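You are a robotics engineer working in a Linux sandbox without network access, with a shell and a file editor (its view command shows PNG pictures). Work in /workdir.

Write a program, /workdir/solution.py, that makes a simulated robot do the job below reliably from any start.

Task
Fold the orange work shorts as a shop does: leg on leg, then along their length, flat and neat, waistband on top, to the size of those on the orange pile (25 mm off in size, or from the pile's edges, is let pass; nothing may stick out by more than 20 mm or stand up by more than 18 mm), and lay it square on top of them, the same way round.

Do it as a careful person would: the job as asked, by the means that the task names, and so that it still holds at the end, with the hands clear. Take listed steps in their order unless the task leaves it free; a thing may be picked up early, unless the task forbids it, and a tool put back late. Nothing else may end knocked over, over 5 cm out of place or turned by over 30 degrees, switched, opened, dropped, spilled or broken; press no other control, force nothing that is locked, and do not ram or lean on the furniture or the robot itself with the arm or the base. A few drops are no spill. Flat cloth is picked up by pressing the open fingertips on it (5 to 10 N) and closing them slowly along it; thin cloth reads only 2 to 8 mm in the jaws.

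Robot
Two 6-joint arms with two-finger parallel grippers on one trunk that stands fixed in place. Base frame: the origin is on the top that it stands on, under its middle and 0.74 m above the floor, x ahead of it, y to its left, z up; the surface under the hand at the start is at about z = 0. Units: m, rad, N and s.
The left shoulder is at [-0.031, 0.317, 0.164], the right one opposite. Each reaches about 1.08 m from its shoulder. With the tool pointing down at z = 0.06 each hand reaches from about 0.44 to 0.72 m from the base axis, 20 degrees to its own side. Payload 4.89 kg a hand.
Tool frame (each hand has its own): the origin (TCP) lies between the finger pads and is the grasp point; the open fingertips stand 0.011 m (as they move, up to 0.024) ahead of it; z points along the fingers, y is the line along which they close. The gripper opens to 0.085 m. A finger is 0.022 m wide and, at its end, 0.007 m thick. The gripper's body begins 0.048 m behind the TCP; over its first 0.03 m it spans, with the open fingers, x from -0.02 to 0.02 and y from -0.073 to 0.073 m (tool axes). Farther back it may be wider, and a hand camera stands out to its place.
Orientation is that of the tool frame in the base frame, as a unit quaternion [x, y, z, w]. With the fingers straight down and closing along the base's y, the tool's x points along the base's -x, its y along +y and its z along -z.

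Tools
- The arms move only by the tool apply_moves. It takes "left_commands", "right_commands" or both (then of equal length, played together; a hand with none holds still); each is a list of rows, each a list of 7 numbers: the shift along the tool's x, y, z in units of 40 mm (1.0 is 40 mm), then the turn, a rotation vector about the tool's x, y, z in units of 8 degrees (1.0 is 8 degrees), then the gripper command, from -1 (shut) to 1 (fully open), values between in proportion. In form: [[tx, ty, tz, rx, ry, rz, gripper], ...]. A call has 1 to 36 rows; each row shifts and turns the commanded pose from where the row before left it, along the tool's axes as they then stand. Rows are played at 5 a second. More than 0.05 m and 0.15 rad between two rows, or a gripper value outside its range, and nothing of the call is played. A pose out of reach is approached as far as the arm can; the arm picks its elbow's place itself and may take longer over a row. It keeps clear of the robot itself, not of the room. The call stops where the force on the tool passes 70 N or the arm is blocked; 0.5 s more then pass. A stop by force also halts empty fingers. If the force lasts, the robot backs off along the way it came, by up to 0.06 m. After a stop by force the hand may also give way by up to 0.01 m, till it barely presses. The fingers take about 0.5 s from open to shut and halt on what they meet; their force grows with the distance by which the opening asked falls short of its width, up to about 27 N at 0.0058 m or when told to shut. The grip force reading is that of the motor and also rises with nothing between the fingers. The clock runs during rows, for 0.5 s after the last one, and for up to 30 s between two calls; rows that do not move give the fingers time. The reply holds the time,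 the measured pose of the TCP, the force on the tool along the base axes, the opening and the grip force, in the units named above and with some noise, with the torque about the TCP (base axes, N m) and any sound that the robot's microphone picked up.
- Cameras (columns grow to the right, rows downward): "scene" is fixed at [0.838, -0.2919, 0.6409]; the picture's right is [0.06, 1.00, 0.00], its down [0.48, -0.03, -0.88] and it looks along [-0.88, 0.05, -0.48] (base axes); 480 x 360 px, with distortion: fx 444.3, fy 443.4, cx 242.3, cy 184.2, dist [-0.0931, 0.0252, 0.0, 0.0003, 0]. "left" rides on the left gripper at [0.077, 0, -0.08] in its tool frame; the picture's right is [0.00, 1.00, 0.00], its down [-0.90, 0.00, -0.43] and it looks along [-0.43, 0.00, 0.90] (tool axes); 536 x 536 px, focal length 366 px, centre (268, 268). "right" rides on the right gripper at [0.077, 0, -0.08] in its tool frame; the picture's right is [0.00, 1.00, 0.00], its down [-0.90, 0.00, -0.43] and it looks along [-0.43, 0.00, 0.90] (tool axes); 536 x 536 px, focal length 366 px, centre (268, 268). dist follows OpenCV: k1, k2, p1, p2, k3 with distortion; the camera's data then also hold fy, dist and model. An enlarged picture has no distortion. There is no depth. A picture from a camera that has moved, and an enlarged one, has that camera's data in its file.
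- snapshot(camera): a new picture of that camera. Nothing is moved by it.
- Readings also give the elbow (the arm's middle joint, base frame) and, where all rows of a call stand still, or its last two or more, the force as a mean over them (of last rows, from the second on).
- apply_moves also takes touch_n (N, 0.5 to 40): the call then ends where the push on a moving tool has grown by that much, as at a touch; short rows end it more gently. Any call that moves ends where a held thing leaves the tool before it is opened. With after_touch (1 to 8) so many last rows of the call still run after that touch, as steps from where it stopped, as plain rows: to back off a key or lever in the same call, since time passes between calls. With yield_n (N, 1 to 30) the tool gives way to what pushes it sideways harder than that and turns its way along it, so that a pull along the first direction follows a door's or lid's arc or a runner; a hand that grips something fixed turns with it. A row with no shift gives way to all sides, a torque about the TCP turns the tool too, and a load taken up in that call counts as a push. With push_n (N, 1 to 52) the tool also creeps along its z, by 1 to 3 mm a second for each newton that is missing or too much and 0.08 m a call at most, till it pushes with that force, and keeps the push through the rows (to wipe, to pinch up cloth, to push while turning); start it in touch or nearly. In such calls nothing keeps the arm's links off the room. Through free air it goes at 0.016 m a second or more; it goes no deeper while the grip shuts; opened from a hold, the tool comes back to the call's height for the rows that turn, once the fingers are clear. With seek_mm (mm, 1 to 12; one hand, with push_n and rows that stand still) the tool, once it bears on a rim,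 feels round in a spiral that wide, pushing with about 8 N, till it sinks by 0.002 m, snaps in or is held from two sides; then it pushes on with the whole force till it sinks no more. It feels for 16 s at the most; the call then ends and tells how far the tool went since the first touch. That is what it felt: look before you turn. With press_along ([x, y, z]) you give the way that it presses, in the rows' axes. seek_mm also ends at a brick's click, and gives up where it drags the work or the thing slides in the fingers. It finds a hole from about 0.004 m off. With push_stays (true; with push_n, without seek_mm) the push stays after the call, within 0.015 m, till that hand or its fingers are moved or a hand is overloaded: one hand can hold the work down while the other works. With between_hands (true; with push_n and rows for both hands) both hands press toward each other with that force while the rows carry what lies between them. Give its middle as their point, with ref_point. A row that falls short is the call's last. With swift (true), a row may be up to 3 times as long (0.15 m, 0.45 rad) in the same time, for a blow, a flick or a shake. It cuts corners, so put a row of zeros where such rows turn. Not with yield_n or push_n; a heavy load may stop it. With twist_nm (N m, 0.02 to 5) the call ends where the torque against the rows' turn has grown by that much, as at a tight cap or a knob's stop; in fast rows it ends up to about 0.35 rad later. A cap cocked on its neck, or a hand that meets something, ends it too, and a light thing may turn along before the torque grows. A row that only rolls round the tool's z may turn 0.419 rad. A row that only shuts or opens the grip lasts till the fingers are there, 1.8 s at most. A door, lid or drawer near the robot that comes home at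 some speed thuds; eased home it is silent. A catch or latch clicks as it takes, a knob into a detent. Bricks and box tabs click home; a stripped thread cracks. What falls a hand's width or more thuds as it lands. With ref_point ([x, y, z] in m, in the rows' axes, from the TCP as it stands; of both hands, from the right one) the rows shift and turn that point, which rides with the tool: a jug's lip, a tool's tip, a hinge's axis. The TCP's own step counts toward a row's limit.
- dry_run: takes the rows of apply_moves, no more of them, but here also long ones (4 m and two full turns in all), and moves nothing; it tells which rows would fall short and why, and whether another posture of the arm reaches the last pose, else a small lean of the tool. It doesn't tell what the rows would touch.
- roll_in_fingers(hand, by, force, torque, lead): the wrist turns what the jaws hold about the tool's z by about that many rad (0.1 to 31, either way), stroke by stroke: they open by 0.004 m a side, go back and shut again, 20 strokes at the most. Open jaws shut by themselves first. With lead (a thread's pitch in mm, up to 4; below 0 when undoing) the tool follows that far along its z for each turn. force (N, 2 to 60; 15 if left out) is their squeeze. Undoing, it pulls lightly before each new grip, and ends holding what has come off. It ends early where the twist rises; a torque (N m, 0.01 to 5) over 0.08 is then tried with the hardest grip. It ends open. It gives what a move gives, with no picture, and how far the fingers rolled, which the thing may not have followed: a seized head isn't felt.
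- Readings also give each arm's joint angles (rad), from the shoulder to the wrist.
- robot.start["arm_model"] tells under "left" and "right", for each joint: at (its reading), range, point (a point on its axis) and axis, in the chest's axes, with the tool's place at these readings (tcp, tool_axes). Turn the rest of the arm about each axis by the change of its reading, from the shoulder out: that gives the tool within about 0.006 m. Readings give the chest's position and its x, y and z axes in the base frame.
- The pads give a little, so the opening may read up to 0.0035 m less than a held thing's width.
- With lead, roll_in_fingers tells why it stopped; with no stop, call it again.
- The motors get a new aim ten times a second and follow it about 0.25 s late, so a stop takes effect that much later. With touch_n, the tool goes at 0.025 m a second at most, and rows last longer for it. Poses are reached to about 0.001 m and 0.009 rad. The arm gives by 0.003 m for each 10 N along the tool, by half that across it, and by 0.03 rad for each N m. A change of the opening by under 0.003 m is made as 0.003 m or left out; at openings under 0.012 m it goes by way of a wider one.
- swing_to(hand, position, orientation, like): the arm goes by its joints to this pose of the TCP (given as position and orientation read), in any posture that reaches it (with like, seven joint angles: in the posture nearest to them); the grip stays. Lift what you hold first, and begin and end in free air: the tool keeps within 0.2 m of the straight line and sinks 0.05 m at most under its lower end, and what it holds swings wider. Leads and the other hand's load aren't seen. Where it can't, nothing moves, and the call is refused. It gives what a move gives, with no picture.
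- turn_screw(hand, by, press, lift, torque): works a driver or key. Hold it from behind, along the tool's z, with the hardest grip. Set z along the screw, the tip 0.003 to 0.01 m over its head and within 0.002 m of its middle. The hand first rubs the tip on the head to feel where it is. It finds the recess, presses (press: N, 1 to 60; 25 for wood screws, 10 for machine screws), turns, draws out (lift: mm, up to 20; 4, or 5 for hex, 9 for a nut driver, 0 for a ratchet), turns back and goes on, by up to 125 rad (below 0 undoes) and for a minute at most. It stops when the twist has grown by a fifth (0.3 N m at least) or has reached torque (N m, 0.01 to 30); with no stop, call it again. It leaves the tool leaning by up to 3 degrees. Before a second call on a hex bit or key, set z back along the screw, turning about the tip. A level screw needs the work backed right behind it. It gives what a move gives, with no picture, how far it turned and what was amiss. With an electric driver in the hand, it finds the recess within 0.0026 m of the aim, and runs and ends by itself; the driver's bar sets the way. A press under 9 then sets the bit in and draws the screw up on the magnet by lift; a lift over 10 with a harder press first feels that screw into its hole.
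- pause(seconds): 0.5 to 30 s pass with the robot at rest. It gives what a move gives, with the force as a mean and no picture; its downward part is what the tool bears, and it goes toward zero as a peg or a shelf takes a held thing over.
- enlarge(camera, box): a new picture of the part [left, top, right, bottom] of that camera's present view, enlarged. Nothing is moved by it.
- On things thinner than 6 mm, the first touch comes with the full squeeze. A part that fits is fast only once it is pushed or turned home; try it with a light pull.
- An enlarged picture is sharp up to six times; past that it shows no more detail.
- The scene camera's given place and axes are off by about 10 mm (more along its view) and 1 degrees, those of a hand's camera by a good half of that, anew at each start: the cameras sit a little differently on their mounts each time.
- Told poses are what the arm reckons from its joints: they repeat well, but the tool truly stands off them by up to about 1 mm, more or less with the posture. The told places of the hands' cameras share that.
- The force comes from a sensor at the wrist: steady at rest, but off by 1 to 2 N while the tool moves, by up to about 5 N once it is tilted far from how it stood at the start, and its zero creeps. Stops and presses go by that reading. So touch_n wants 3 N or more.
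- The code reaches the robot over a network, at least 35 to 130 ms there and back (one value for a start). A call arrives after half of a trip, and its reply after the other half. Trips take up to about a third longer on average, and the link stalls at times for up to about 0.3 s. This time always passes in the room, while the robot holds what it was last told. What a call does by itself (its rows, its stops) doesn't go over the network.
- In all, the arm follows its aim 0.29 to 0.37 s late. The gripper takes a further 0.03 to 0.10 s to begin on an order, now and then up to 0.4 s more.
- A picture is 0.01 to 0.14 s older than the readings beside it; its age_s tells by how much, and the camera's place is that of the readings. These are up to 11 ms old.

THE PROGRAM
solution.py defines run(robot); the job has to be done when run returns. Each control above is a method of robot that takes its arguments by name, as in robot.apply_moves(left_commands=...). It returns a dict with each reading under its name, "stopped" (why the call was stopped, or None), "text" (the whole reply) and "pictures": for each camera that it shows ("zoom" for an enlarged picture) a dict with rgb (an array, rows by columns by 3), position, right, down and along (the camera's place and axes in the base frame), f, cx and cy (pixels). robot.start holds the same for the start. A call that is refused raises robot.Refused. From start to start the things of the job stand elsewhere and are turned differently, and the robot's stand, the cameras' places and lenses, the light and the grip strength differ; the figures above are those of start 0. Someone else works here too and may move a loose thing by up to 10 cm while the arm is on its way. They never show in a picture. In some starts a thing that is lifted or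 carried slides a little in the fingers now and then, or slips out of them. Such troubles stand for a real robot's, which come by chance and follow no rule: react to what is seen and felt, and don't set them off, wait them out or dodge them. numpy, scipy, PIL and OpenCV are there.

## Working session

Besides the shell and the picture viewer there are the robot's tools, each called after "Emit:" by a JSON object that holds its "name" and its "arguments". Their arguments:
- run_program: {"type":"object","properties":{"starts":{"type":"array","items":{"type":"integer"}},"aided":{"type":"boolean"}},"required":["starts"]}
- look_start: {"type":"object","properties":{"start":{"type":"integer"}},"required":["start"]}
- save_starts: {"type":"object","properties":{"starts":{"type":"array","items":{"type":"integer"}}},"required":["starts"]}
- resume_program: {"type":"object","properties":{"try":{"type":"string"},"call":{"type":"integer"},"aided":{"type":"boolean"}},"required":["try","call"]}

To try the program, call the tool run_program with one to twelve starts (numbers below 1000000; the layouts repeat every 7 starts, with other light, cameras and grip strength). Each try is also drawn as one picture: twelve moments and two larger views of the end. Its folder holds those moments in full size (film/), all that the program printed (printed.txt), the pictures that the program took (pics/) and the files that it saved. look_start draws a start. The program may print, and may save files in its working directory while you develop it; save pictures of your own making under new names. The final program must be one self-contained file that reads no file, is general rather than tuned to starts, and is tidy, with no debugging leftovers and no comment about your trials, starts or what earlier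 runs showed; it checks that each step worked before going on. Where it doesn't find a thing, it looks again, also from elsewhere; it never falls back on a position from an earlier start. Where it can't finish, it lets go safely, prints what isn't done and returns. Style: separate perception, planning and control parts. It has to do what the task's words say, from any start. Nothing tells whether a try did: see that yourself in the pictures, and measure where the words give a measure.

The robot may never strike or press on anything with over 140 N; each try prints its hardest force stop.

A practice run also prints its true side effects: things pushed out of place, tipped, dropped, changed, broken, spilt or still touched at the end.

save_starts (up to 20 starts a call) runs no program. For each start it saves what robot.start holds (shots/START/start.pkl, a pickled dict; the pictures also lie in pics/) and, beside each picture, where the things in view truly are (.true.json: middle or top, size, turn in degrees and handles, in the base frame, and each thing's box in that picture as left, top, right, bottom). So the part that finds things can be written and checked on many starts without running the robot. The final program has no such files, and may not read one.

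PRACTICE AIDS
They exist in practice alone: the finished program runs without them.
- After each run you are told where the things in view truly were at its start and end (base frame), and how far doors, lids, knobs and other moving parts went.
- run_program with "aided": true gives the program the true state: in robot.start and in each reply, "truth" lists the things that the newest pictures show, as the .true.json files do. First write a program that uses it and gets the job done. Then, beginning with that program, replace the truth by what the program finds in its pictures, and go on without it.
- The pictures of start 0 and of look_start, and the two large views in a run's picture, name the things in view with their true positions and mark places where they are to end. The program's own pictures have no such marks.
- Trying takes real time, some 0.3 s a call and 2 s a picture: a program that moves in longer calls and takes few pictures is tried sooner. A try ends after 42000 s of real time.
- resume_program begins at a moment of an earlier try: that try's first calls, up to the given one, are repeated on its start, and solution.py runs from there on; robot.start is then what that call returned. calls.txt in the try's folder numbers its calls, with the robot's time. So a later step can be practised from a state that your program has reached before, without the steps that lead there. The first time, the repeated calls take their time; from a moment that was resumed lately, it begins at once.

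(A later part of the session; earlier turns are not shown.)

View /workdir/pics/a.png

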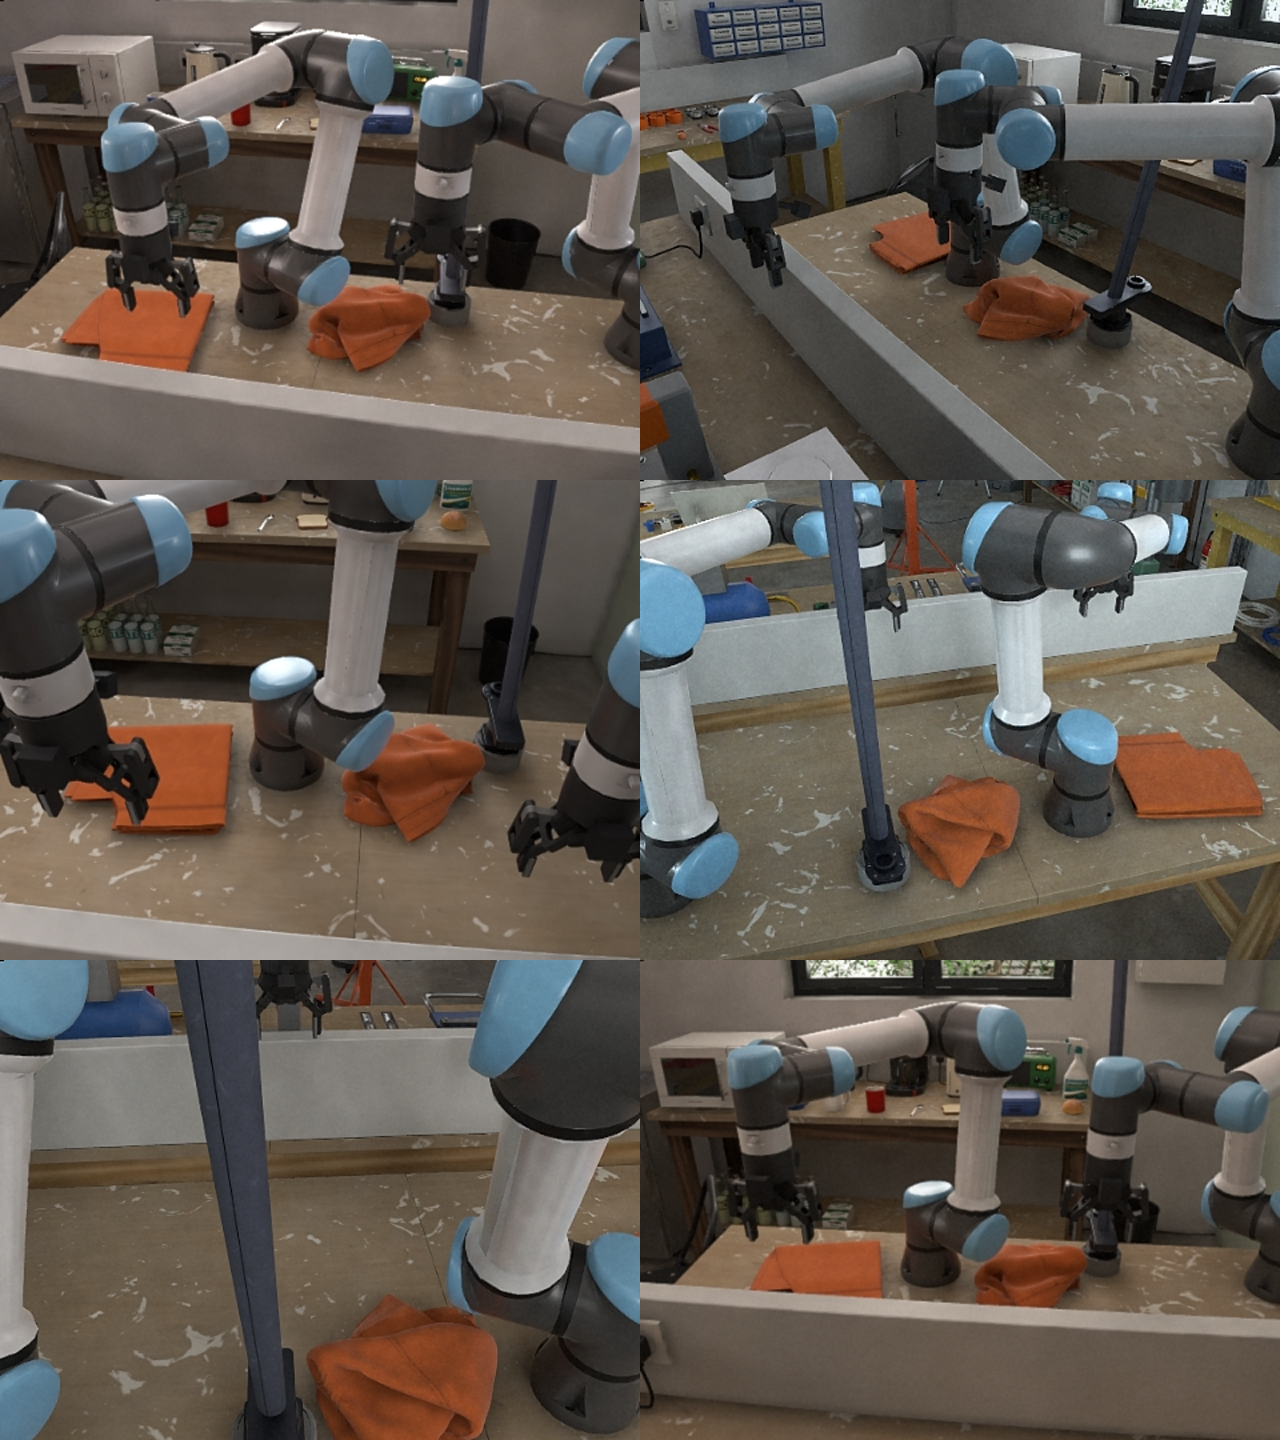

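```bash
cd /workdir && python3 -c "import mujoco; print(mujoco.__version__)"; python3 - <<'E'
import importlib.metadata as m
print(sorted(f"{d.metadata['Name']} {d.version}" for d in m.distributions()))
E
mkdir -p dev && cat > dev/lib.py <<'E'
import numpy as np, cv2, time, pickle
from scipy.spatial.transform import Rotation as Rot

def down(yaw_deg=0.0, tilt_deg=0.0):
    """tool pointing down, turned by yaw about base z; tilt about tool y"""
    R = Rot.from_euler('z', yaw_deg, degrees=True).as_matrix() @ np.diag([-1., 1., -1.])
    return R @ Rot.from_euler('y', tilt_deg, degrees=True).as_matrix()

class Arms:
    def __init__(s, robot):
        s.r = robot; s.last = robot.start
        s.grip = {h: (1.0 if robot.start[h+'_finger_gap'] > 0.08 else (-1.0 if robot.start[h+'_finger_gap'] < 0.012 else robot.start[h+'_finger_gap']/0.0425-1)) for h in ('left','right')}
        s.n = 0
    def pos(s,h): return np.array(s.last[h+'_position'],float)
    def rot(s,h): return Rot.from_quat(s.last[h+'_orientation']).as_matrix()
    def rows(s,h,poses):
        p,R = s.pos(h), s.rot(h); out=[]
        for q,Q,g in poses:
            out.append(list(R.T@(np.array(q)-p)/0.04)+list(Rot.from_matrix(R.T@Q).as_rotvec()/np.radians(8))+[float(g)])
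            p,R=np.array(q),Q
        return out
    def line(s,p,R,q,Q,g,n):
        rv=Rot.from_matrix(R.T@Q).as_rotvec()
        return [(p+(np.array(q)-p)*k/n, R@Rot.from_rotvec(rv*k/n).as_matrix(), g) for k in range(1,n+1)]
    def play(s,left=None,right=None,**kw):
        n=len(left or right)
        for a in range(0,n,36):
            args={}
            if left: args['left_commands']=s.rows('left',left[a:a+36]); s.grip['left']=left[a:a+36][-1][2]
            if right: args['right_commands']=s.rows('right',right[a:a+36]); s.grip['right']=right[a:a+36][-1][2]
            t=time.time()
            s.last=s.r.apply_moves(**args,**kw); s.n+=1
            s.show(time.time()-t)
            if s.last['stopped']: break
        return s.last
    def show(s,dt=0):
        l=s.last
        print(f"[{s.n}] t={l['time']:.1f} real={dt:.1f}", *(f"| {h[0]} {l[h+'_position']} F{l[h+'_force']} gap {l[h+'_finger_gap']}" for h in ('left','right')), l['stopped'] or '', flush=True)
    def go(s,left=None,right=None,step=0.045,turn=0.14,hold=0,**kw):
        """left/right: list of (p,R or None,grip or None)"""
        tg={h:(t if isinstance(t,list) else [t]) for h,t in (('left',left),('right',right)) if t is not None}
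        cur={h:(s.pos(h),s.rot(h),s.grip[h]) for h in tg}; out={h:[] for h in tg}
        for k in range(len(next(iter(tg.values())))):
            n=1; nx={}
            for h in tg:
                t=tuple(tg[h][k])+(None,None); p,R,g=cur[h]
                q=p if t[0] is None else np.array(t[0],float); Q=R if t[1] is None else t[1]; G=g if t[2] is None else t[2]
                nx[h]=(q,Q,G)
                n=max(n,int(np.ceil(np.linalg.norm(q-p)/step)),int(np.ceil(Rot.from_matrix(R.T@Q).magnitude()/turn)))
            for h in tg:
                out[h]+=s.line(cur[h][0],cur[h][1],*nx[h],n); cur[h]=nx[h]
        for h in tg: out[h]+=[out[h][-1]]*hold
        return s.play(out.get('left'),out.get('right'),**kw)
    def snap(s,cam,name=None):
        t=time.time(); r=s.r.snapshot(camera=cam); s.n+=1
        p=r['pictures'][cam]
        if name: pickle.dump(dict(pic=p,truth=r.get('truth'),reading={k:v for k,v in s.last.items() if k not in('pictures',)}),open(name+'.pkl','wb'))
        print(f'[{s.n}] snap',cam,name,round(time.time()-t,1),flush=True)
        return p
E
cat > dev/e1.py <<'E'
def run(robot):
    import os; print(os.getcwd(), os.listdir('.'))
    a=Arms(robot)
    print(robot.start.get('truth'))
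    a.go(left=((0.38,0.0,0.5),down(0)),right=((0.45,-0.6,0.5),down(0)))
    print(a.last['text']); print(a.last.keys(), a.last['pictures'].keys())
    a.snap('left','l0'); a.snap('right','r0')
    a.go(left=((0.38,-0.05,0.5),down(0,-40)),right=((0.38,-0.68,0.5),down(0,-40)))
    print(a.last['text'])
    a.snap('left','l1'); a.snap('right','r1')
    a.go(left=((0.38,-0.05,0.5),down(0,25)),right=((0.38,-0.68,0.5),down(0,25)))
    print(a.last['text'])
    a.snap('left','l2'); a.snap('right','r2')
    a.snap('scene','s2')
E
cat dev/lib.py dev/e1.py > solution.py
```

```text
3.10.0
['PyOpenGL 3.1.10', 'absl-py 2.2.2', 'etils 1.12.0', 'fsspec 2024.12.0', 'glfw 2.10.0', 'importlib_resources 6.4.4', 'mujoco 3.10.0', 'numpy 2.3.5', 'opencv-python-headless 4.12.0.88', 'pillow 12.3.0', 'scipy 1.16.1', 'typing_extensions 4.15.0', 'zipp 3.21.0']
```

Emit:
{"name": "run_program", "arguments": {"starts": [0], "aided": true}}

```text
start 0: the program ran to its end; ended at 7 s after 10 calls; force stops 0; side effects: none; picture: runs/003_start0/film.png
truly, at the start (base frame, m): orange work shorts middle [0.077, -0.173, 0.03], its own corners (two of the hem, then the upper outer ends) [[0.02, -0.175, 0.001], [0.109, -0.068, 0.002], [0.053, -0.143, 0.029], [0.187, -0.122, 0.002]], the middle of its top edge [0.156, -0.108, 0.002], 22% lying open; folded orange shorts middle [0.207, -0.688, 0.024], turned -84.0 degrees; folded orange shorts middle [0.19, -0.699, 0.008], turned -86.0 degrees
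truly, at the end (base frame, m): orange work shorts middle [0.077, -0.173, 0.03], its own corners (two of the hem, then the upper outer ends) [[0.02, -0.175, 0.001], [0.109, -0.068, 0.002], [0.053, -0.143, 0.029], [0.187, -0.122, 0.002]], the middle of its top edge [0.156, -0.108, 0.002], 22% lying open
rasp_force', 'left_joint angles', 'left_elbow', 'right_position', 'right_orientation', 'right_force', 'right_moment', 'right_finger_gap', 'right_grasp_force', 'right_joint angles', 'right_elbow', "left joints allow a turn about the tool's z of", "right joints allow a turn about the tool's z of", 'chest position', 'chest axes', 'truth', 'pictures']) dict_keys([])
[2] snap left l0 1.0
[3] snap right r0 1.0
[4] t=4.0 real=3.4 | l [0.3805, -0.0504, 0.4998] F[0.3, 1.6, 0.2] gap 0.0851 | r [0.3798, -0.6799, 0.5014] F[-1.1, 0.2, 0.4] gap 0.0851 
time: 4.0
left_position: [0.3805, -0.0504, 0.4998]
left_orientation: [0.0, 0.941, 0.002, 0.34]
left_force: [0.3, 1.6, 0.2]
left_moment: [-0.15, 0.04, -0.14]
left_finger_gap: 0.0851
left_grasp_force: 0.0
left_joint angles: [0.962, 0.007, 0.0, 1.426, 1.873, 2.126, 0.834]
left_elbow: [0.0561, 0.4138, 0.5891]
right_position: [0.3798, -0.6799, 0.5014]
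right_orientation: [0.002, 0.94, -0.004, 0.342]
right_force: [-1.1, 0.2, 0.4]
right_moment: [-0.01, -0.03, -0.05]
right_finger_gap: 0.0851
right_grasp_force: 0.0
right_joint angles: [-1.457, -0.471, 0.0, 1.695, 1.326, 0.88, -1.417]
right_elbow: [0.0449, -0.2269, 0.5431]
left joints allow a turn about the tool's z of: [3.84, -2.094]
right joints allow a turn about the tool's z of: [4.363, -1.571]
chest position: [0.0001, 0.0001, 0.1639]
chest axes: [[1.0, 0.0, 0.0], [0.0, 1.0, 0.0], [0.0, 0.0, 1.0]]
[5] snap left l1 1.5
[6] snap right r1 1.4
[7] t=6.7 real=5.2 | l [0.3792, -0.0502, 0.5007] F[0.0, -1.5, -0.2] gap 0.0851 | r [0.3799, -0.6802, 0.4998] F[-0.4, 0.4, 0.7] gap 0.0851 
time: 6.7
left_position: [0.3792, -0.0502, 0.5007]
left_orientation: [0.0, 0.977, -0.004, -0.213]
left_force: [0.0, -1.5, -0.2]
left_moment: [0.17, 0.04, -0.08]
left_finger_gap: 0.0851
left_grasp_force: 0.1
left_joint angles: [0.625, 0.464, 0.0, 0.538, 0.651, 1.318, 0.579]
left_elbow: [0.21, 0.303, 0.5441]
right_position: [0.3799, -0.6802, 0.4998]
right_orientation: [-0.002, 0.976, 0.001, -0.218]
right_force: [-0.4, 0.4, 0.7]
right_moment: [-0.05, -0.09, 0.02]
right_finger_gap: 0.0851
right_grasp_force: 0.0
right_joint angles: [-0.824, 0.061, 0.0, 1.087, 0.838, 1.888, -0.778]
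right_elbow: [0.0831, -0.4339, 0.588]
left joints allow a turn about the tool's z of: [3.491, -2.443]
right joints allow a turn about the tool's z of: [3.84, -2.269]
chest position: [0.0001, 0.0001, 0.1639]
chest axes: [[1.0, 0.0, 0.0], [0.0, 1.0, 0.0], [0.0, 0.0, 1.0]]
[8] snap left l2 1.5
[9] snap right r2 0.9
[10] snap scene s2 0.8
```

```bash
cd /workdir; ls -R runs/003_start0; head -c 1500 runs/003_start0/printed.txt; cat runs/003_start0/calls.txt
```

```text
runs/003_start0:
calls.txt
film
film.png
l0.pkl
l1.pkl
l2.pkl
pics
printed.txt
r0.pkl
r1.pkl
r2.pkl
s2.pkl
solution.py

runs/003_start0/film:
00_0s.png
01_0s.png
02_7s.png
03_7s.png
04_7s.png
05_7s.png
06_7s.png
07_7s.png
08_7s.png
09_7s.png
10_7s.png
11_7s.png

runs/003_start0/pics:
000_left.json
000_left.png
000_right.json
000_right.png
000_scene.json
000_scene.png
002_left.json
002_left.png
003_right.json
003_right.png
005_left.json
005_left.png
006_right.json
006_right.png
009_left.json
009_left.png
010_right.json
010_right.png
011_scene.json
011_scene.png
/workdir/runs/003_start0 ['.link', 'solution.py', 'printed.txt', 'pics']
[{'name': 'orange work shorts', 'centre': [0.077, -0.173, 0.03], 'corners': [[0.24, -0.182, 0.008], [0.088, -0.043, 0.066], [-0.082, -0.126, 0.011], [0.129, -0.305, 0.026]], 'top_z': 0.094, 'own_corners': [[0.02, -0.175, 0.001], [0.109, -0.068, 0.002], [0.053, -0.143, 0.029], [0.187, -0.122, 0.002]], 'lies_open': 0.22, 'neck': [0.156, -0.108, 0.002]}, {'name': 'folded orange shorts', 'centre': [0.207, -0.688, 0.024], 'size': [0.317, 0.278, 0.016], 'yaw': -84.0, 'tilt': 0, 'foot_top_z': [0.016, 0.032]}, {'name': 'folded orange shorts', 'centre': [0.19, -0.699, 0.008], 'size': [0.317, 0.278, 0.016], 'yaw': -86.0, 'tilt': 0, 'foot_top_z': [-0.003, 0.018]}]
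[1] t=2.1 real=4.4 | l [0.3799, 0.0005, 0.5002] F[0.2, -0.5, -0.4] gap 0.0851 | r [0.4496, -0.6001, 0.4992] F[0.1, 0.2, 0.1] gap 0.0851 
time: 2.1
left_position: [0.3799, 0.0005, 0.5002]
left_orientation: [0.0, 1.0, -0.001, 0.0]
left_force: [0.2, -0.5, -0.4]
left_moment: [0.06, 0.03, -0.01]
left_finger_gap: 0.0851
left_grasp_force: 0.1
left_joint angles: [0.661, 0.119, 0.0, 1.042, 1.162, 1.571, 0.661]
left_elbow: [0.0961, 0.3831, 0.5859]
right_position: [0.4496, -0.6001, 0.4992]
right_orientation: [-0.002, 1.0, 0.002, 0.001]
right_force: [0.1, 0.2, 0.1]
right_moment: [-0.06, 0.03, 0.01]
right_finger_gap: 0.0851
right_grasp_force: 0.0
right_joint angles: [-0.752, -0.124, 0.0, 1.286, 1.162, 1.567, -0.756]
right_elbow: [0.027, -0.379, 0.5859]
left joints all1 2.1 s apply_moves
2 2.1 s snapshot
3 2.2 s snapshot
4 4.0 s apply_moves
5 4.0 s snapshot
6 4.1 s snapshot
7 6.7 s apply_moves
8 6.8 s snapshot
9 6.9 s snapshot
10 6.9 s snapshot
```

View /workdir/runs/003_start0/film.png

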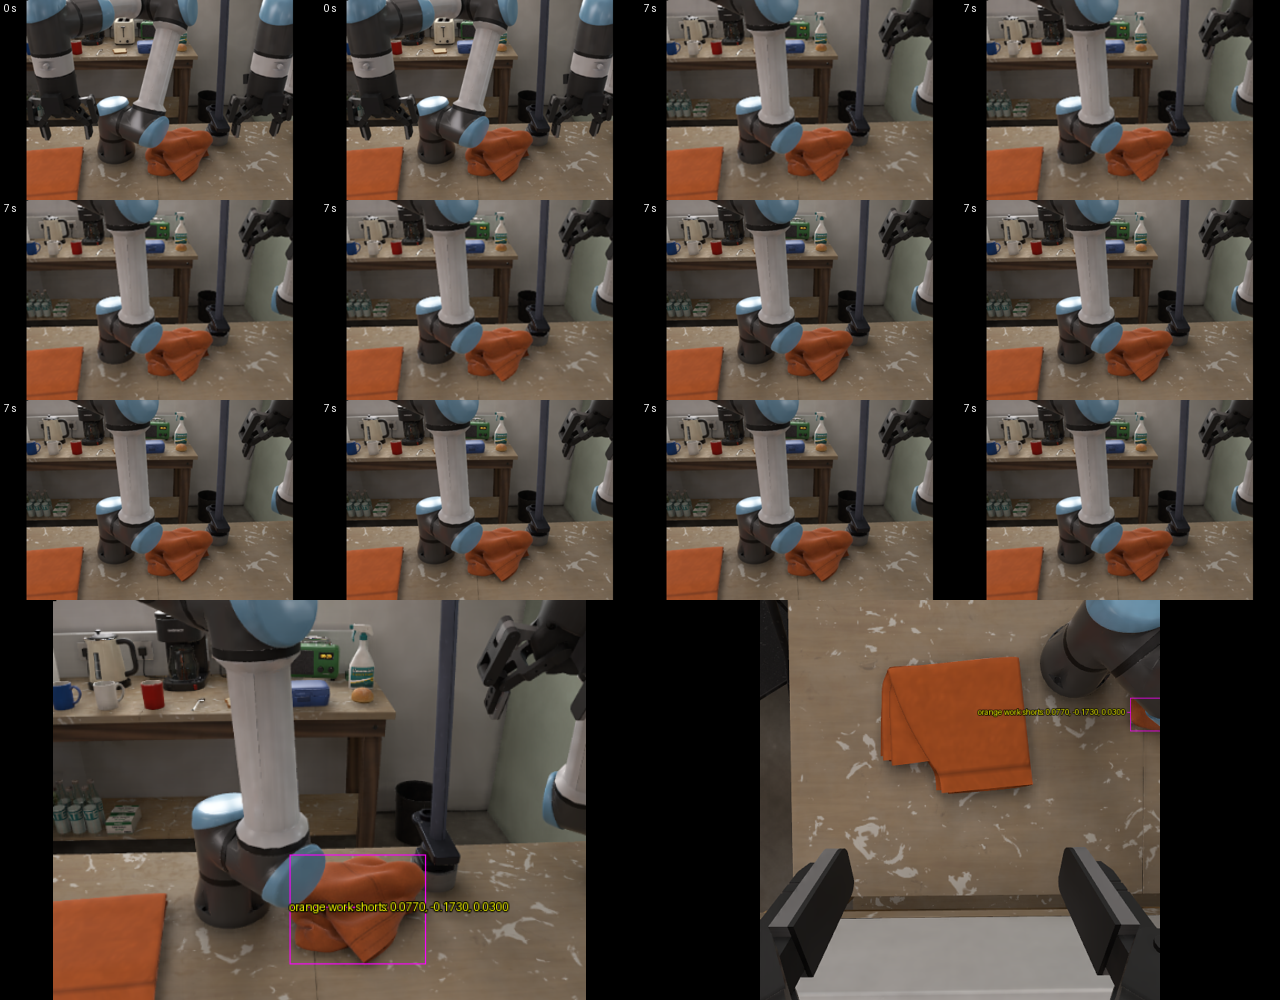

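```bash
cd /workdir && cat > dev/viz.py <<'E'
import numpy as np, cv2, pickle, json, sys, os
def load(path):
    if path.endswith('.pkl'): return pickle.load(open(path,'rb'))['pic']
    d=json.load(open(path[:-4]+'.json')); d={k:(np.array(v) if isinstance(v,list) else v) for k,v in d.items()}
    d['rgb']=cv2.imread(path)[:,:,::-1].copy(); return d
def project(p,P):
    d=np.asarray(P,float)-np.array(p['position']); z=d@np.array(p['along']); x=d@np.array(p['right'])/z; y=d@np.array(p['down'])/z
    if p.get('dist') is not None:
        k1,k2,p1,p2,k3=p['dist']; r=x*x+y*y; f=1+k1*r+k2*r*r+k3*r**3
        x,y=x*f+2*p1*x*y+p2*(r+2*x*x), y*f+p1*(r+2*y*y)+2*p2*x*y
    u=p['cx']+p['f']*x; v=p['cy']+p.get('fy',p['f'])*y
    return np.stack([np.where(z>0,u,-1e4),np.where(z>0,v,-1e4)],-1)
def ray(p,uv):
    uv=np.asarray(uv,float); x=(uv[...,0]-p['cx'])/p['f']; y=(uv[...,1]-p['cy'])/p.get('fy',p['f'])
    if p.get('dist') is not None:
        q=cv2.undistortPoints(np.stack([x,y],-1).reshape(-1,1,2),np.eye(3),np.array(p['dist'],float)).reshape(x.shape+(2,)); x,y=q[...,0],q[...,1]
    return x[...,None]*p['right']+y[...,None]*p['down']+p['along']
def onplane(p,uv,z=0):
    r=ray(p,uv); return p['position']+r*((z-p['position'][2])/r[...,2])[...,None]
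def top(p,x0,x1,y0,y1,res=0.001,z=0,grid=0.1):
    xs=np.arange(x0,x1,res); ys=np.arange(y0,y1,res); Y,X=np.meshgrid(ys,xs)
    uv=project(p,np.stack([X,Y,X*0+z],-1)).astype(np.float32)
    im=cv2.remap(p['rgb'],uv[...,0],uv[...,1],cv2.INTER_CUBIC)
    if grid:
        for x in np.arange(np.ceil(x0/grid-1e-6),x1/grid)*grid:
            r=int(round((x-x0)/res)); im[r:r+1,::4]=(0,255,255); cv2.putText(im,f'{x:.2f}',(2,r-2),0,0.4,(255,255,0),1)
        for y in np.arange(np.ceil(y0/grid-1e-6),y1/grid)*grid:
            c=int(round((y-y0)/res)); im[::4,c:c+1]=(0,255,255); cv2.putText(im,f'{y:.2f}',(c+2,12),0,0.4,(255,255,0),1)
    return im
def save(im,name='pics/a.png'): cv2.imwrite(name,np.ascontiguousarray(im[:,:,::-1]))
def tile(ims,n=3,size=None):
    if size: ims=[cv2.resize(i,(int(i.shape[1]*size/i.shape[0]),size),interpolation=cv2.INTER_AREA) for i in ims]
    h=max(i.shape[0] for i in ims); w=max(i.shape[1] for i in ims)
    ims=[np.pad(i,((0,h-i.shape[0]),(0,w-i.shape[1]),(0,0))) for i in ims]
    while len(ims)%n: ims.append(ims[0]*0)
    return np.vstack([np.hstack(ims[i:i+n]) for i in range(0,len(ims),n)])
if __name__=='__main__':
    import glob
    d=sys.argv[1]; fs=sorted(glob.glob(d+'/pics/*.png')); lo=int(sys.argv[2]) if len(sys.argv)>2 else 1; hi=int(sys.argv[3]) if len(sys.argv)>3 else 9999
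    size=int(sys.argv[4]) if len(sys.argv)>4 else 400; n=int(sys.argv[5]) if len(sys.argv)>5 else 3
    ims=[]
    for f in fs:
        k=int(os.path.basename(f).split('_')[0])
        if lo<=k<=hi:
            im=cv2.imread(f)[:,:,::-1].copy(); im=cv2.resize(im,(size,int(im.shape[0]*size/im.shape[1])),interpolation=cv2.INTER_AREA); cv2.putText(im,os.path.basename(f)[:-4],(4,14),0,0.5,(255,255,0),1); ims.append(im)
    save(tile(ims,n))
E
python3 dev/viz.py runs/003_start0 1 10 480; python3 - <<'E'
import sys; sys.path.insert(0,'dev')
from viz import *
d='runs/003_start0/'
save(np.vstack([np.hstack([top(load(d+'r2.pkl'),-0.3,0.7,-1.2,-0.4,0.0016),top(load(d+'l2.pkl'),-0.3,0.7,-0.5,0.5,0.0016)])]),'pics/b.png')
E
```

```text
(no output)
```

View /workdir/pics/a.png

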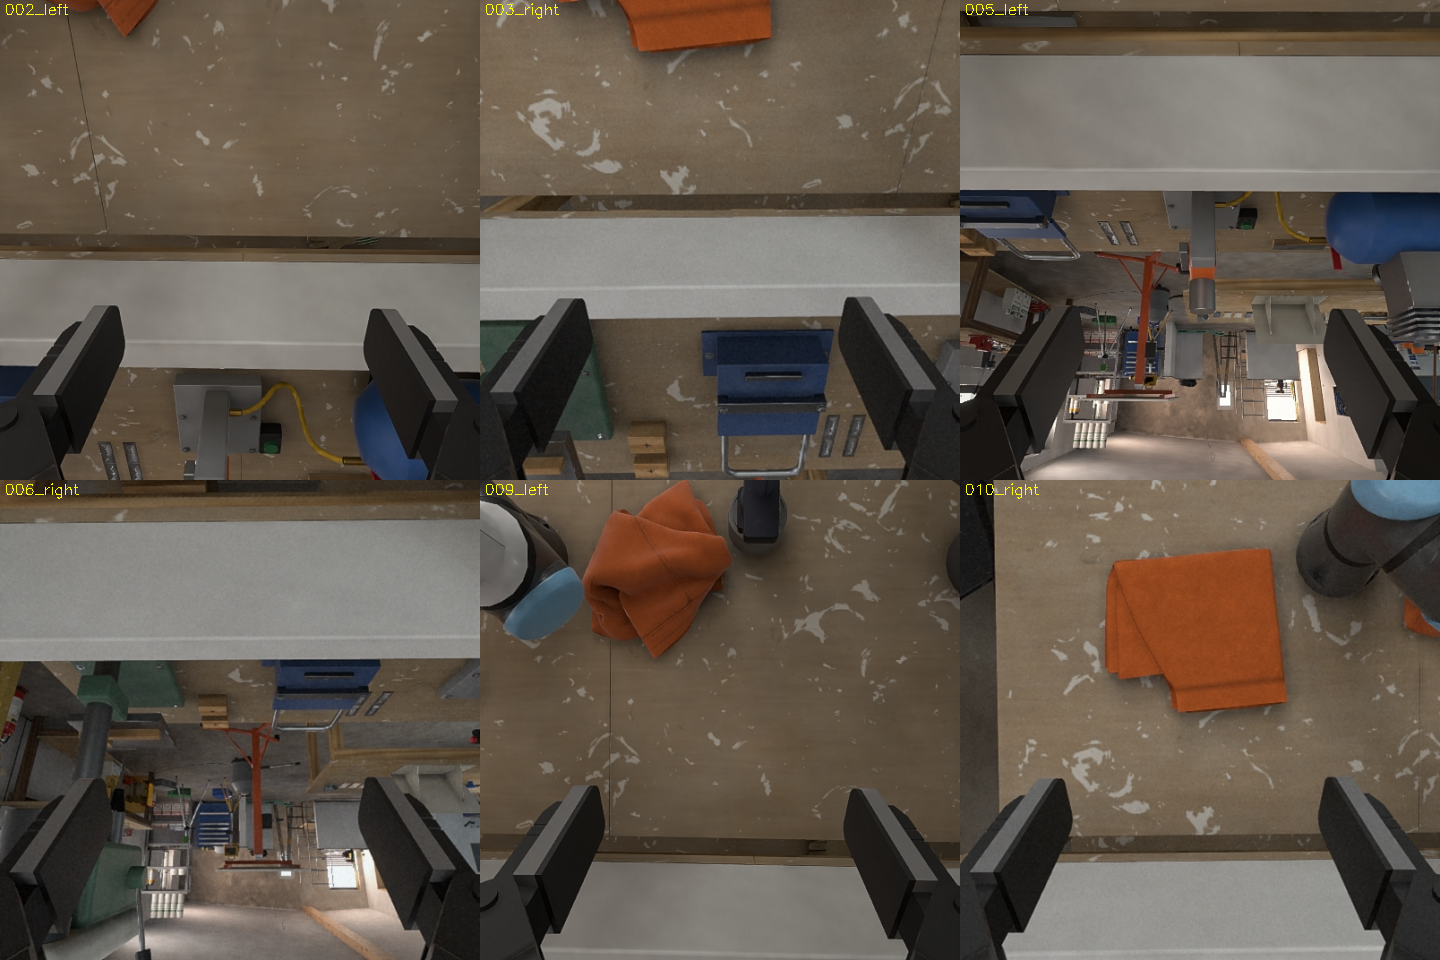

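View /workdir/pics/b.png

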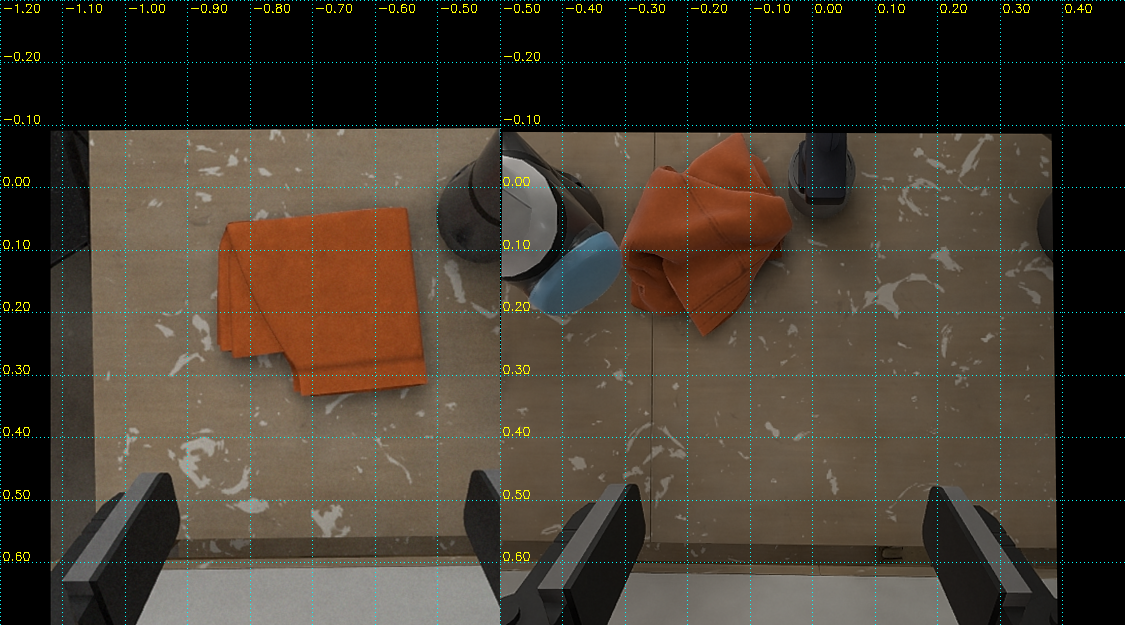

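```bash
cd /workdir && cat >> dev/lib.py <<'E'

def frame(z, y):
    z=np.array(z,float); z/=np.linalg.norm(z); y=np.array(y,float); y-=z*(y@z); y/=np.linalg.norm(y)
    return np.stack([np.cross(y,z),y,z],1)
CAM_AT=np.array([0.077,0,-0.08])
def look(eye, target, right):
    """tool pose with camera at eye, looking at target, picture's right ~ right"""
    a=np.array(target,float)-eye; C=frame(a,right)
    R=C@Rot.from_euler('y',25.5,degrees=True).as_matrix()
    return np.array(eye)-R@CAM_AT, R
def shorts(a):
    for t in a.last.get('truth') or []:
        if t['name']=='orange work shorts': return t
def pinch(a,h,push=7,n=8,g0=None):
    g0=a.grip[h] if g0 is None else g0
    p,R=a.pos(h),a.rot(h)
    rows=[(p,R,g0)]*2+[(p,R,g) for g in np.linspace(g0,-1,n+1)[1:]]+[(p,R,-1)]*2
    return a.play(**{h:rows},push_n=push)
E
cat > dev/e1.py <<'E'
def run(robot):
    a=Arms(robot)
    a.go(left=look((0.2,-0.13,0.42),(0.08,-0.17,0),(0,1,0)),right=look((0.26,-0.72,0.38),(0.2,-0.7,0),(0,1,0)))
    a.snap('left','l0'); a.snap('right','r0')
    a.go(left=((0.40,0.2,0.4),down(0)),right=look((0.45,-0.85,0.2),(0.22,-0.72,0),(0.5,1,0)))
    a.snap('right','r1')
    a.go(right=[((0.4,-0.6,0.35),down(0)),((0.38,-0.2,0.3),down(60)),((0.16,-0.17,0.2),down(90))])
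    print(a.last['text'])
    a.snap('right','r2')
    a.go(right=((0.16,-0.17,0.0),None),touch_n=6)
    pinch(a,'right')
    print(a.last['text'])
    a.snap('right','r3')
    a.go(left=look((0.36,0.5,0.4),(0.36,-0.1,0.3),(-1,0,0)),right=((0.2,-0.15,0.3),None))
    a.snap('left','l4')
    a.go(right=((0.36,-0.1,0.62),None))
    print(a.last['text'])
    a.snap('left','l5'); a.snap('scene','s5'); print(shorts(a))
E
cat dev/lib.py dev/e1.py > solution.py
```

```text
(no output)
```

Emit:
{"name": "run_program", "arguments": {"starts": [0], "aided": true}}

```text
start 0: the program ran to its end; ended at 31 s after 15 calls; force stops 0; side effects: ws shorts is still touched; picture: runs/004_start0/film.png
truly, at the start (base frame, m): orange work shorts middle [0.077, -0.173, 0.03], its own corners (two of the hem, then the upper outer ends) [[0.02, -0.175, 0.001], [0.109, -0.068, 0.002], [0.053, -0.143, 0.029], [0.187, -0.122, 0.002]], the middle of its top edge [0.156, -0.108, 0.002], 22% lying open; folded orange shorts middle [0.207, -0.688, 0.024], turned -84.0 degrees; folded orange shorts middle [0.19, -0.699, 0.008], turned -86.0 degrees
truly, at the end (base frame, m): orange work shorts middle [0.348, -0.106, 0.411], its own corners (two of the hem, then the upper outer ends) [[0.407, -0.171, 0.228], [0.368, -0.053, 0.11], [0.407, -0.034, 0.405], [0.385, -0.063, 0.588]], the middle of its top edge [0.392, -0.04, 0.594], 9% lying open
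ion: [0.3249, 0.0724, 0.3645]
left_orientation: [0.001, 0.99, -0.025, -0.141]
left_force: [0.3, -1.2, -0.4]
left_mean force: [0.1, -1.24, -0.45]
left_moment: [0.14, 0.08, -0.05]
left_finger_gap: 0.0851
left_grasp_force: 0.1
left_joint angles: [0.503, -0.082, 0.0, 1.573, 1.264, 1.393, 0.48]
left_elbow: [0.0261, 0.431, 0.5883]
right_position: [0.1607, -0.1686, 0.0334]
right_orientation: [-0.707, 0.708, 0.0, 0.001]
right_force: [0.8, 1.5, 7.4]
right_mean force: [-1.54, 0.46, 11.49]
right_moment: [-0.09, -0.05, 0.02]
right_finger_gap: 0.0132
right_grasp_force: 22.8
right_joint angles: [0.672, -0.291, 0.0, 2.717, 2.428, 1.573, -0.895]
right_elbow: [-0.04, -0.4911, 0.5711]
right joints allow a turn about the tool's z of: [3.84, -2.094]
chest position: [0.0001, 0.0001, 0.1639]
chest axes: [[1.0, 0.0, 0.0], [0.0, 1.0, 0.0], [0.0, 0.0, 1.0]]
hardest press of base, trunk or arm so far: 80 N
stops so far: 1
[10] snap right r3 2.3
[11] t=27.9 real=55.2 | l [0.3592, 0.4021, 0.3481] F[2.0, 0.5, -2.6] gap 0.0851 | r [0.1987, -0.1498, 0.2973] F[-0.5, 0.1, -2.5] gap 0.0119 
[12] snap left l4 2.1
[13] t=30.5 real=35.1 | l [0.3593, 0.402, 0.348] F[2.2, 0.5, -2.5] gap 0.0851 | r [0.3599, -0.0995, 0.6202] F[0.3, -0.1, -2.2] gap 0.0119 
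time: 30.5
left_position: [0.3593, 0.402, 0.348]
left_orientation: [0.424, -0.425, 0.567, 0.564]
left_force: [2.2, 0.5, -2.5]
left_moment: [-0.3, -0.02, -0.26]
left_finger_gap: 0.0851
left_grasp_force: 0.0
left_joint angles: [-0.995, 0.106, 0.0, 2.033, 0.236, 1.019, -0.183]
left_elbow: [0.091, 0.4538, 0.5871]
right_position: [0.3599, -0.0995, 0.6202]
right_orientation: [-0.707, 0.708, -0.001, 0.0]
right_force: [0.3, -0.1, -2.2]
right_moment: [0.02, -0.02, 0.02]
right_finger_gap: 0.0119
right_grasp_force: 19.6
right_joint angles: [0.51, 0.091, 0.0, 0.703, 0.794, 1.573, -1.059]
right_elbow: [0.0902, -0.3951, 0.5869]
right joints allow a turn about the tool's z of: [4.014, -1.92]
chest position: [0.0001, 0.0001, 0.1639]
chest axes: [[1.0, 0.0001, -0.0001], [-0.0001, 1.0, 0.0], [0.0001, 0.0, 1.0]]
hardest press of base, trunk or arm so far: 80 N
stops so far: 1
[14] snap left l5 2.3
[15] snap scene s5 1.9
{'name': 'orange work shorts', 'centre': [0.357, -0.103, 0.411], 'corners': [[0.45, -0.156, 0.384], [0.403, -0.017, 0.422], [0.234, -0.054, 0.294], [0.327, -0.18, 0.361]], 'top_z': 0.63, 'own_corners': [[0.428, -0.166, 0.231], [0.391, -0.047, 0.112], [0.41, -0.025, 0.406], [0.386, -0.064, 0.589]], 'lies_open': 0.09, 'neck': [0.392, -0.039, 0.595]}
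```

```bash
cd /workdir; grep -E '^\[|press' runs/004_start0/printed.txt; python3 dev/viz.py runs/004_start0 1 100 400 4
```

```text
[1] t=2.0 real=4.9 | l [0.2052, -0.1399, 0.3102] F[1.5, -2.2, -0.4] gap 0.0851 | r [0.2777, -0.714, 0.2707] F[-0.3, -0.1, 0.1] gap 0.0851 
[2] snap left l0 1.1
[3] snap right r0 1.0
[4] t=5.3 real=7.6 | l [0.3249, 0.0724, 0.3645] F[0.0, -1.3, -0.1] gap 0.0851 | r [0.3406, -0.7779, 0.1915] F[-1.0, 0.3, 1.4] gap 0.0851 stopped in row 8 (right hand): the arm was blocked; the commanded pose is now the measured one
[5] snap right r1 1.4
[6] t=10.7 real=11.2 | l [0.3249, 0.0723, 0.3645] F[-0.3, -1.3, -0.3] gap 0.0851 | r [0.1605, -0.1698, 0.199] F[0.1, 0.3, -0.4] gap 0.0851 
hardest press of base, trunk or arm so far: 80 N
[7] snap right r2 1.4
[8] t=19.1 real=60.2 | l [0.325, 0.0724, 0.3645] F[0.2, -1.3, -0.4] gap 0.0851 | r [0.1605, -0.1682, 0.018] F[0.1, -0.4, 2.8] gap 0.0861 stopped in row 5 (right hand): the force on the tool changed by as much as was asked; the commanded pose now lies on the row's line, as far along as the tool got
[9] t=24.1 real=96.1 | l [0.3249, 0.0724, 0.3645] F[0.3, -1.2, -0.4] gap 0.0851 | r [0.1607, -0.1686, 0.0334] F[0.8, 1.5, 7.4] gap 0.0132 
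hardest press of base, trunk or arm so far: 80 N
[10] snap right r3 2.3
[11] t=27.9 real=55.2 | l [0.3592, 0.4021, 0.3481] F[2.0, 0.5, -2.6] gap 0.0851 | r [0.1987, -0.1498, 0.2973] F[-0.5, 0.1, -2.5] gap 0.0119 
[12] snap left l4 2.1
[13] t=30.5 real=35.1 | l [0.3593, 0.402, 0.348] F[2.2, 0.5, -2.5] gap 0.0851 | r [0.3599, -0.0995, 0.6202] F[0.3, -0.1, -2.2] gap 0.0119 
hardest press of base, trunk or arm so far: 80 N
[14] snap left l5 2.3
[15] snap scene s5 1.9
```

View /workdir/pics/a.png

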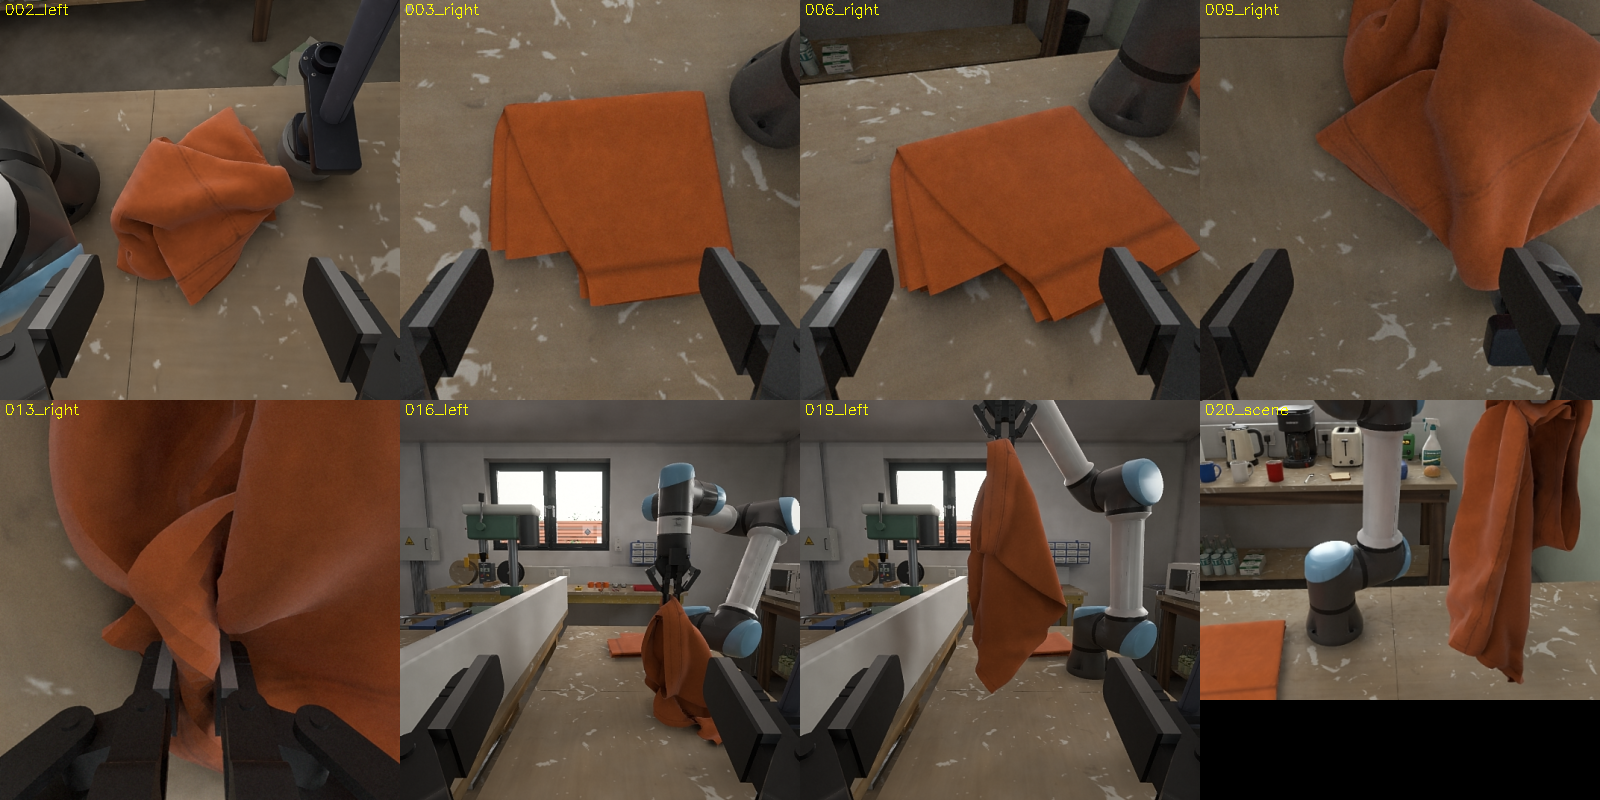

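```bash
cd /workdir && python3 - <<'E'
import sys; sys.path.insert(0,'dev')
from viz import *
# partition edges: rows in the middle column of several pictures
for f in ['003_start0/pics/000_left','003_start0/pics/002_left','003_start0/pics/005_left','003_start0/pics/009_left','003_start0/pics/003_right','003_start0/pics/006_right']:
    p=load('runs/'+f+'.png'); g=p['rgb'][:,255:281].astype(float).mean(1); s=g.mean(1)
    d=np.abs(np.diff(s)); idx=[i for i in range(1,len(d)-1) if d[i]>4 and d[i]>=d[i-1] and d[i]>d[i+1]]
    print(f,p['position'])
    for i in idx:
        r=ray(p,np.array([268,i+.5])); 
        if r[2]<0 and 0.5<onplane(p,np.array([268,i+.5]))[0]<1.0: print('   ',i,round(s[i-2]),round(s[min(i+3,535)]),'x@0 %.3f'%onplane(p,np.array([268,i+.5]))[0],'x@.2 %.3f'%onplane(p,np.array([268,i+.5]),.2)[0],'z@.63 %.3f'%(p['position'][2]+r[2]*(0.63-p['position'][0])/r[0]))
a=load('runs/004_start0/pics/019_left.png')['rgb'][:400,150:420]; b=load('runs/004_start0/pics/020_scene.png')['rgb'][:,280:480]
c=load('runs/004_start0/pics/002_left.png')['rgb'][130:430,130:430]
save(tile([a,b,c],3,800))
E
```

```text
003_start0/pics/000_left [ 0.3086 -0.0455  0.3936]
    320 73 37 x@0 0.571 x@.2 0.438 z@.63 -0.089
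    334 34 48 x@0 0.593 x@.2 0.448 z@.63 -0.052
    336 36 54 x@0 0.596 x@.2 0.450 z@.63 -0.047
    338 44 67 x@0 0.599 x@.2 0.451 z@.63 -0.042
    353 64 80 x@0 0.624 x@.2 0.464 z@.63 -0.008
    369 76 122 x@0 0.651 x@.2 0.477 z@.63 0.024
    371 88 117 x@0 0.655 x@.2 0.479 z@.63 0.028
003_start0/pics/002_left [0.303  0.0009 0.5806]
    262 85 45 x@0 0.570 x@.2 0.478 z@.63 -0.132
    276 46 71 x@0 0.597 x@.2 0.496 z@.63 -0.065
    279 69 82 x@0 0.603 x@.2 0.500 z@.63 -0.052
    282 75 89 x@0 0.609 x@.2 0.504 z@.63 -0.040
    291 90 140 x@0 0.627 x@.2 0.516 z@.63 -0.005
    380 144 159 x@0 0.837 x@.2 0.653 z@.63 0.225
    383 161 135 x@0 0.845 x@.2 0.658 z@.63 0.230
    411 136 46 x@0 0.924 x@.2 0.710 z@.63 0.275
    417 46 46 x@0 0.942 x@.2 0.722 z@.63 0.284
    430 49 67 x@0 0.982 x@.2 0.748 z@.63 0.301
003_start0/pics/005_left [ 0.2703 -0.0503  0.5125]
    12 83 44 x@0 0.571 x@.2 0.454 z@.63 -0.101
    20 42 50 x@0 0.581 x@.2 0.460 z@.63 -0.080
    29 42 42 x@0 0.593 x@.2 0.467 z@.63 -0.058
    35 41 90 x@0 0.602 x@.2 0.472 z@.63 -0.044
    37 56 95 x@0 0.604 x@.2 0.474 z@.63 -0.039
    45 93 97 x@0 0.616 x@.2 0.481 z@.63 -0.021
    61 91 136 x@0 0.641 x@.2 0.496 z@.63 0.015
    187 138 163 x@0 0.948 x@.2 0.684 z@.63 0.241
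    191 157 141 x@0 0.963 x@.2 0.693 z@.63 0.246
003_start0/pics/009_left [ 0.3432 -0.0489  0.6058]
    399 76 46 x@0 0.571 x@.2 0.496 z@.63 -0.158
    416 45 60 x@0 0.599 x@.2 0.515 z@.63 -0.073
    419 37 80 x@0 0.604 x@.2 0.518 z@.63 -0.060
    428 80 125 x@0 0.619 x@.2 0.528 z@.63 -0.024
    526 129 139 x@0 0.784 x@.2 0.639 z@.63 0.212
    531 139 120 x@0 0.793 x@.2 0.644 z@.63 0.219
003_start0/pics/003_right [ 0.3728 -0.5995  0.5793]
    216 90 54 x@0 0.557 x@.2 0.493 z@.63 -0.230
    234 56 90 x@0 0.588 x@.2 0.514 z@.63 -0.112
    242 93 143 x@0 0.603 x@.2 0.523 z@.63 -0.069
    318 151 167 x@0 0.756 x@.2 0.624 z@.63 0.191
    322 170 152 x@0 0.765 x@.2 0.630 z@.63 0.199
    353 151 84 x@0 0.838 x@.2 0.678 z@.63 0.259
    364 74 61 x@0 0.866 x@.2 0.696 z@.63 0.277
    368 63 46 x@0 0.876 x@.2 0.702 z@.63 0.283
    370 56 45 x@0 0.881 x@.2 0.706 z@.63 0.286
    375 45 35 x@0 0.894 x@.2 0.714 z@.63 0.294
    407 36 52 x@0 0.983 x@.2 0.773 z@.63 0.335
003_start0/pics/006_right [ 0.2698 -0.6781  0.5127]
    2 35 30 x@0 0.560 x@.2 0.447 z@.63 -0.123
    13 31 50 x@0 0.574 x@.2 0.455 z@.63 -0.095
    18 50 82 x@0 0.580 x@.2 0.459 z@.63 -0.082
    29 77 92 x@0 0.595 x@.2 0.468 z@.63 -0.055
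    43 92 112 x@0 0.615 x@.2 0.480 z@.63 -0.022
    46 103 134 x@0 0.620 x@.2 0.483 z@.63 -0.015
    174 140 160 x@0 0.907 x@.2 0.658 z@.63 0.223
    178 159 144 x@0 0.920 x@.2 0.666 z@.63 0.229
```

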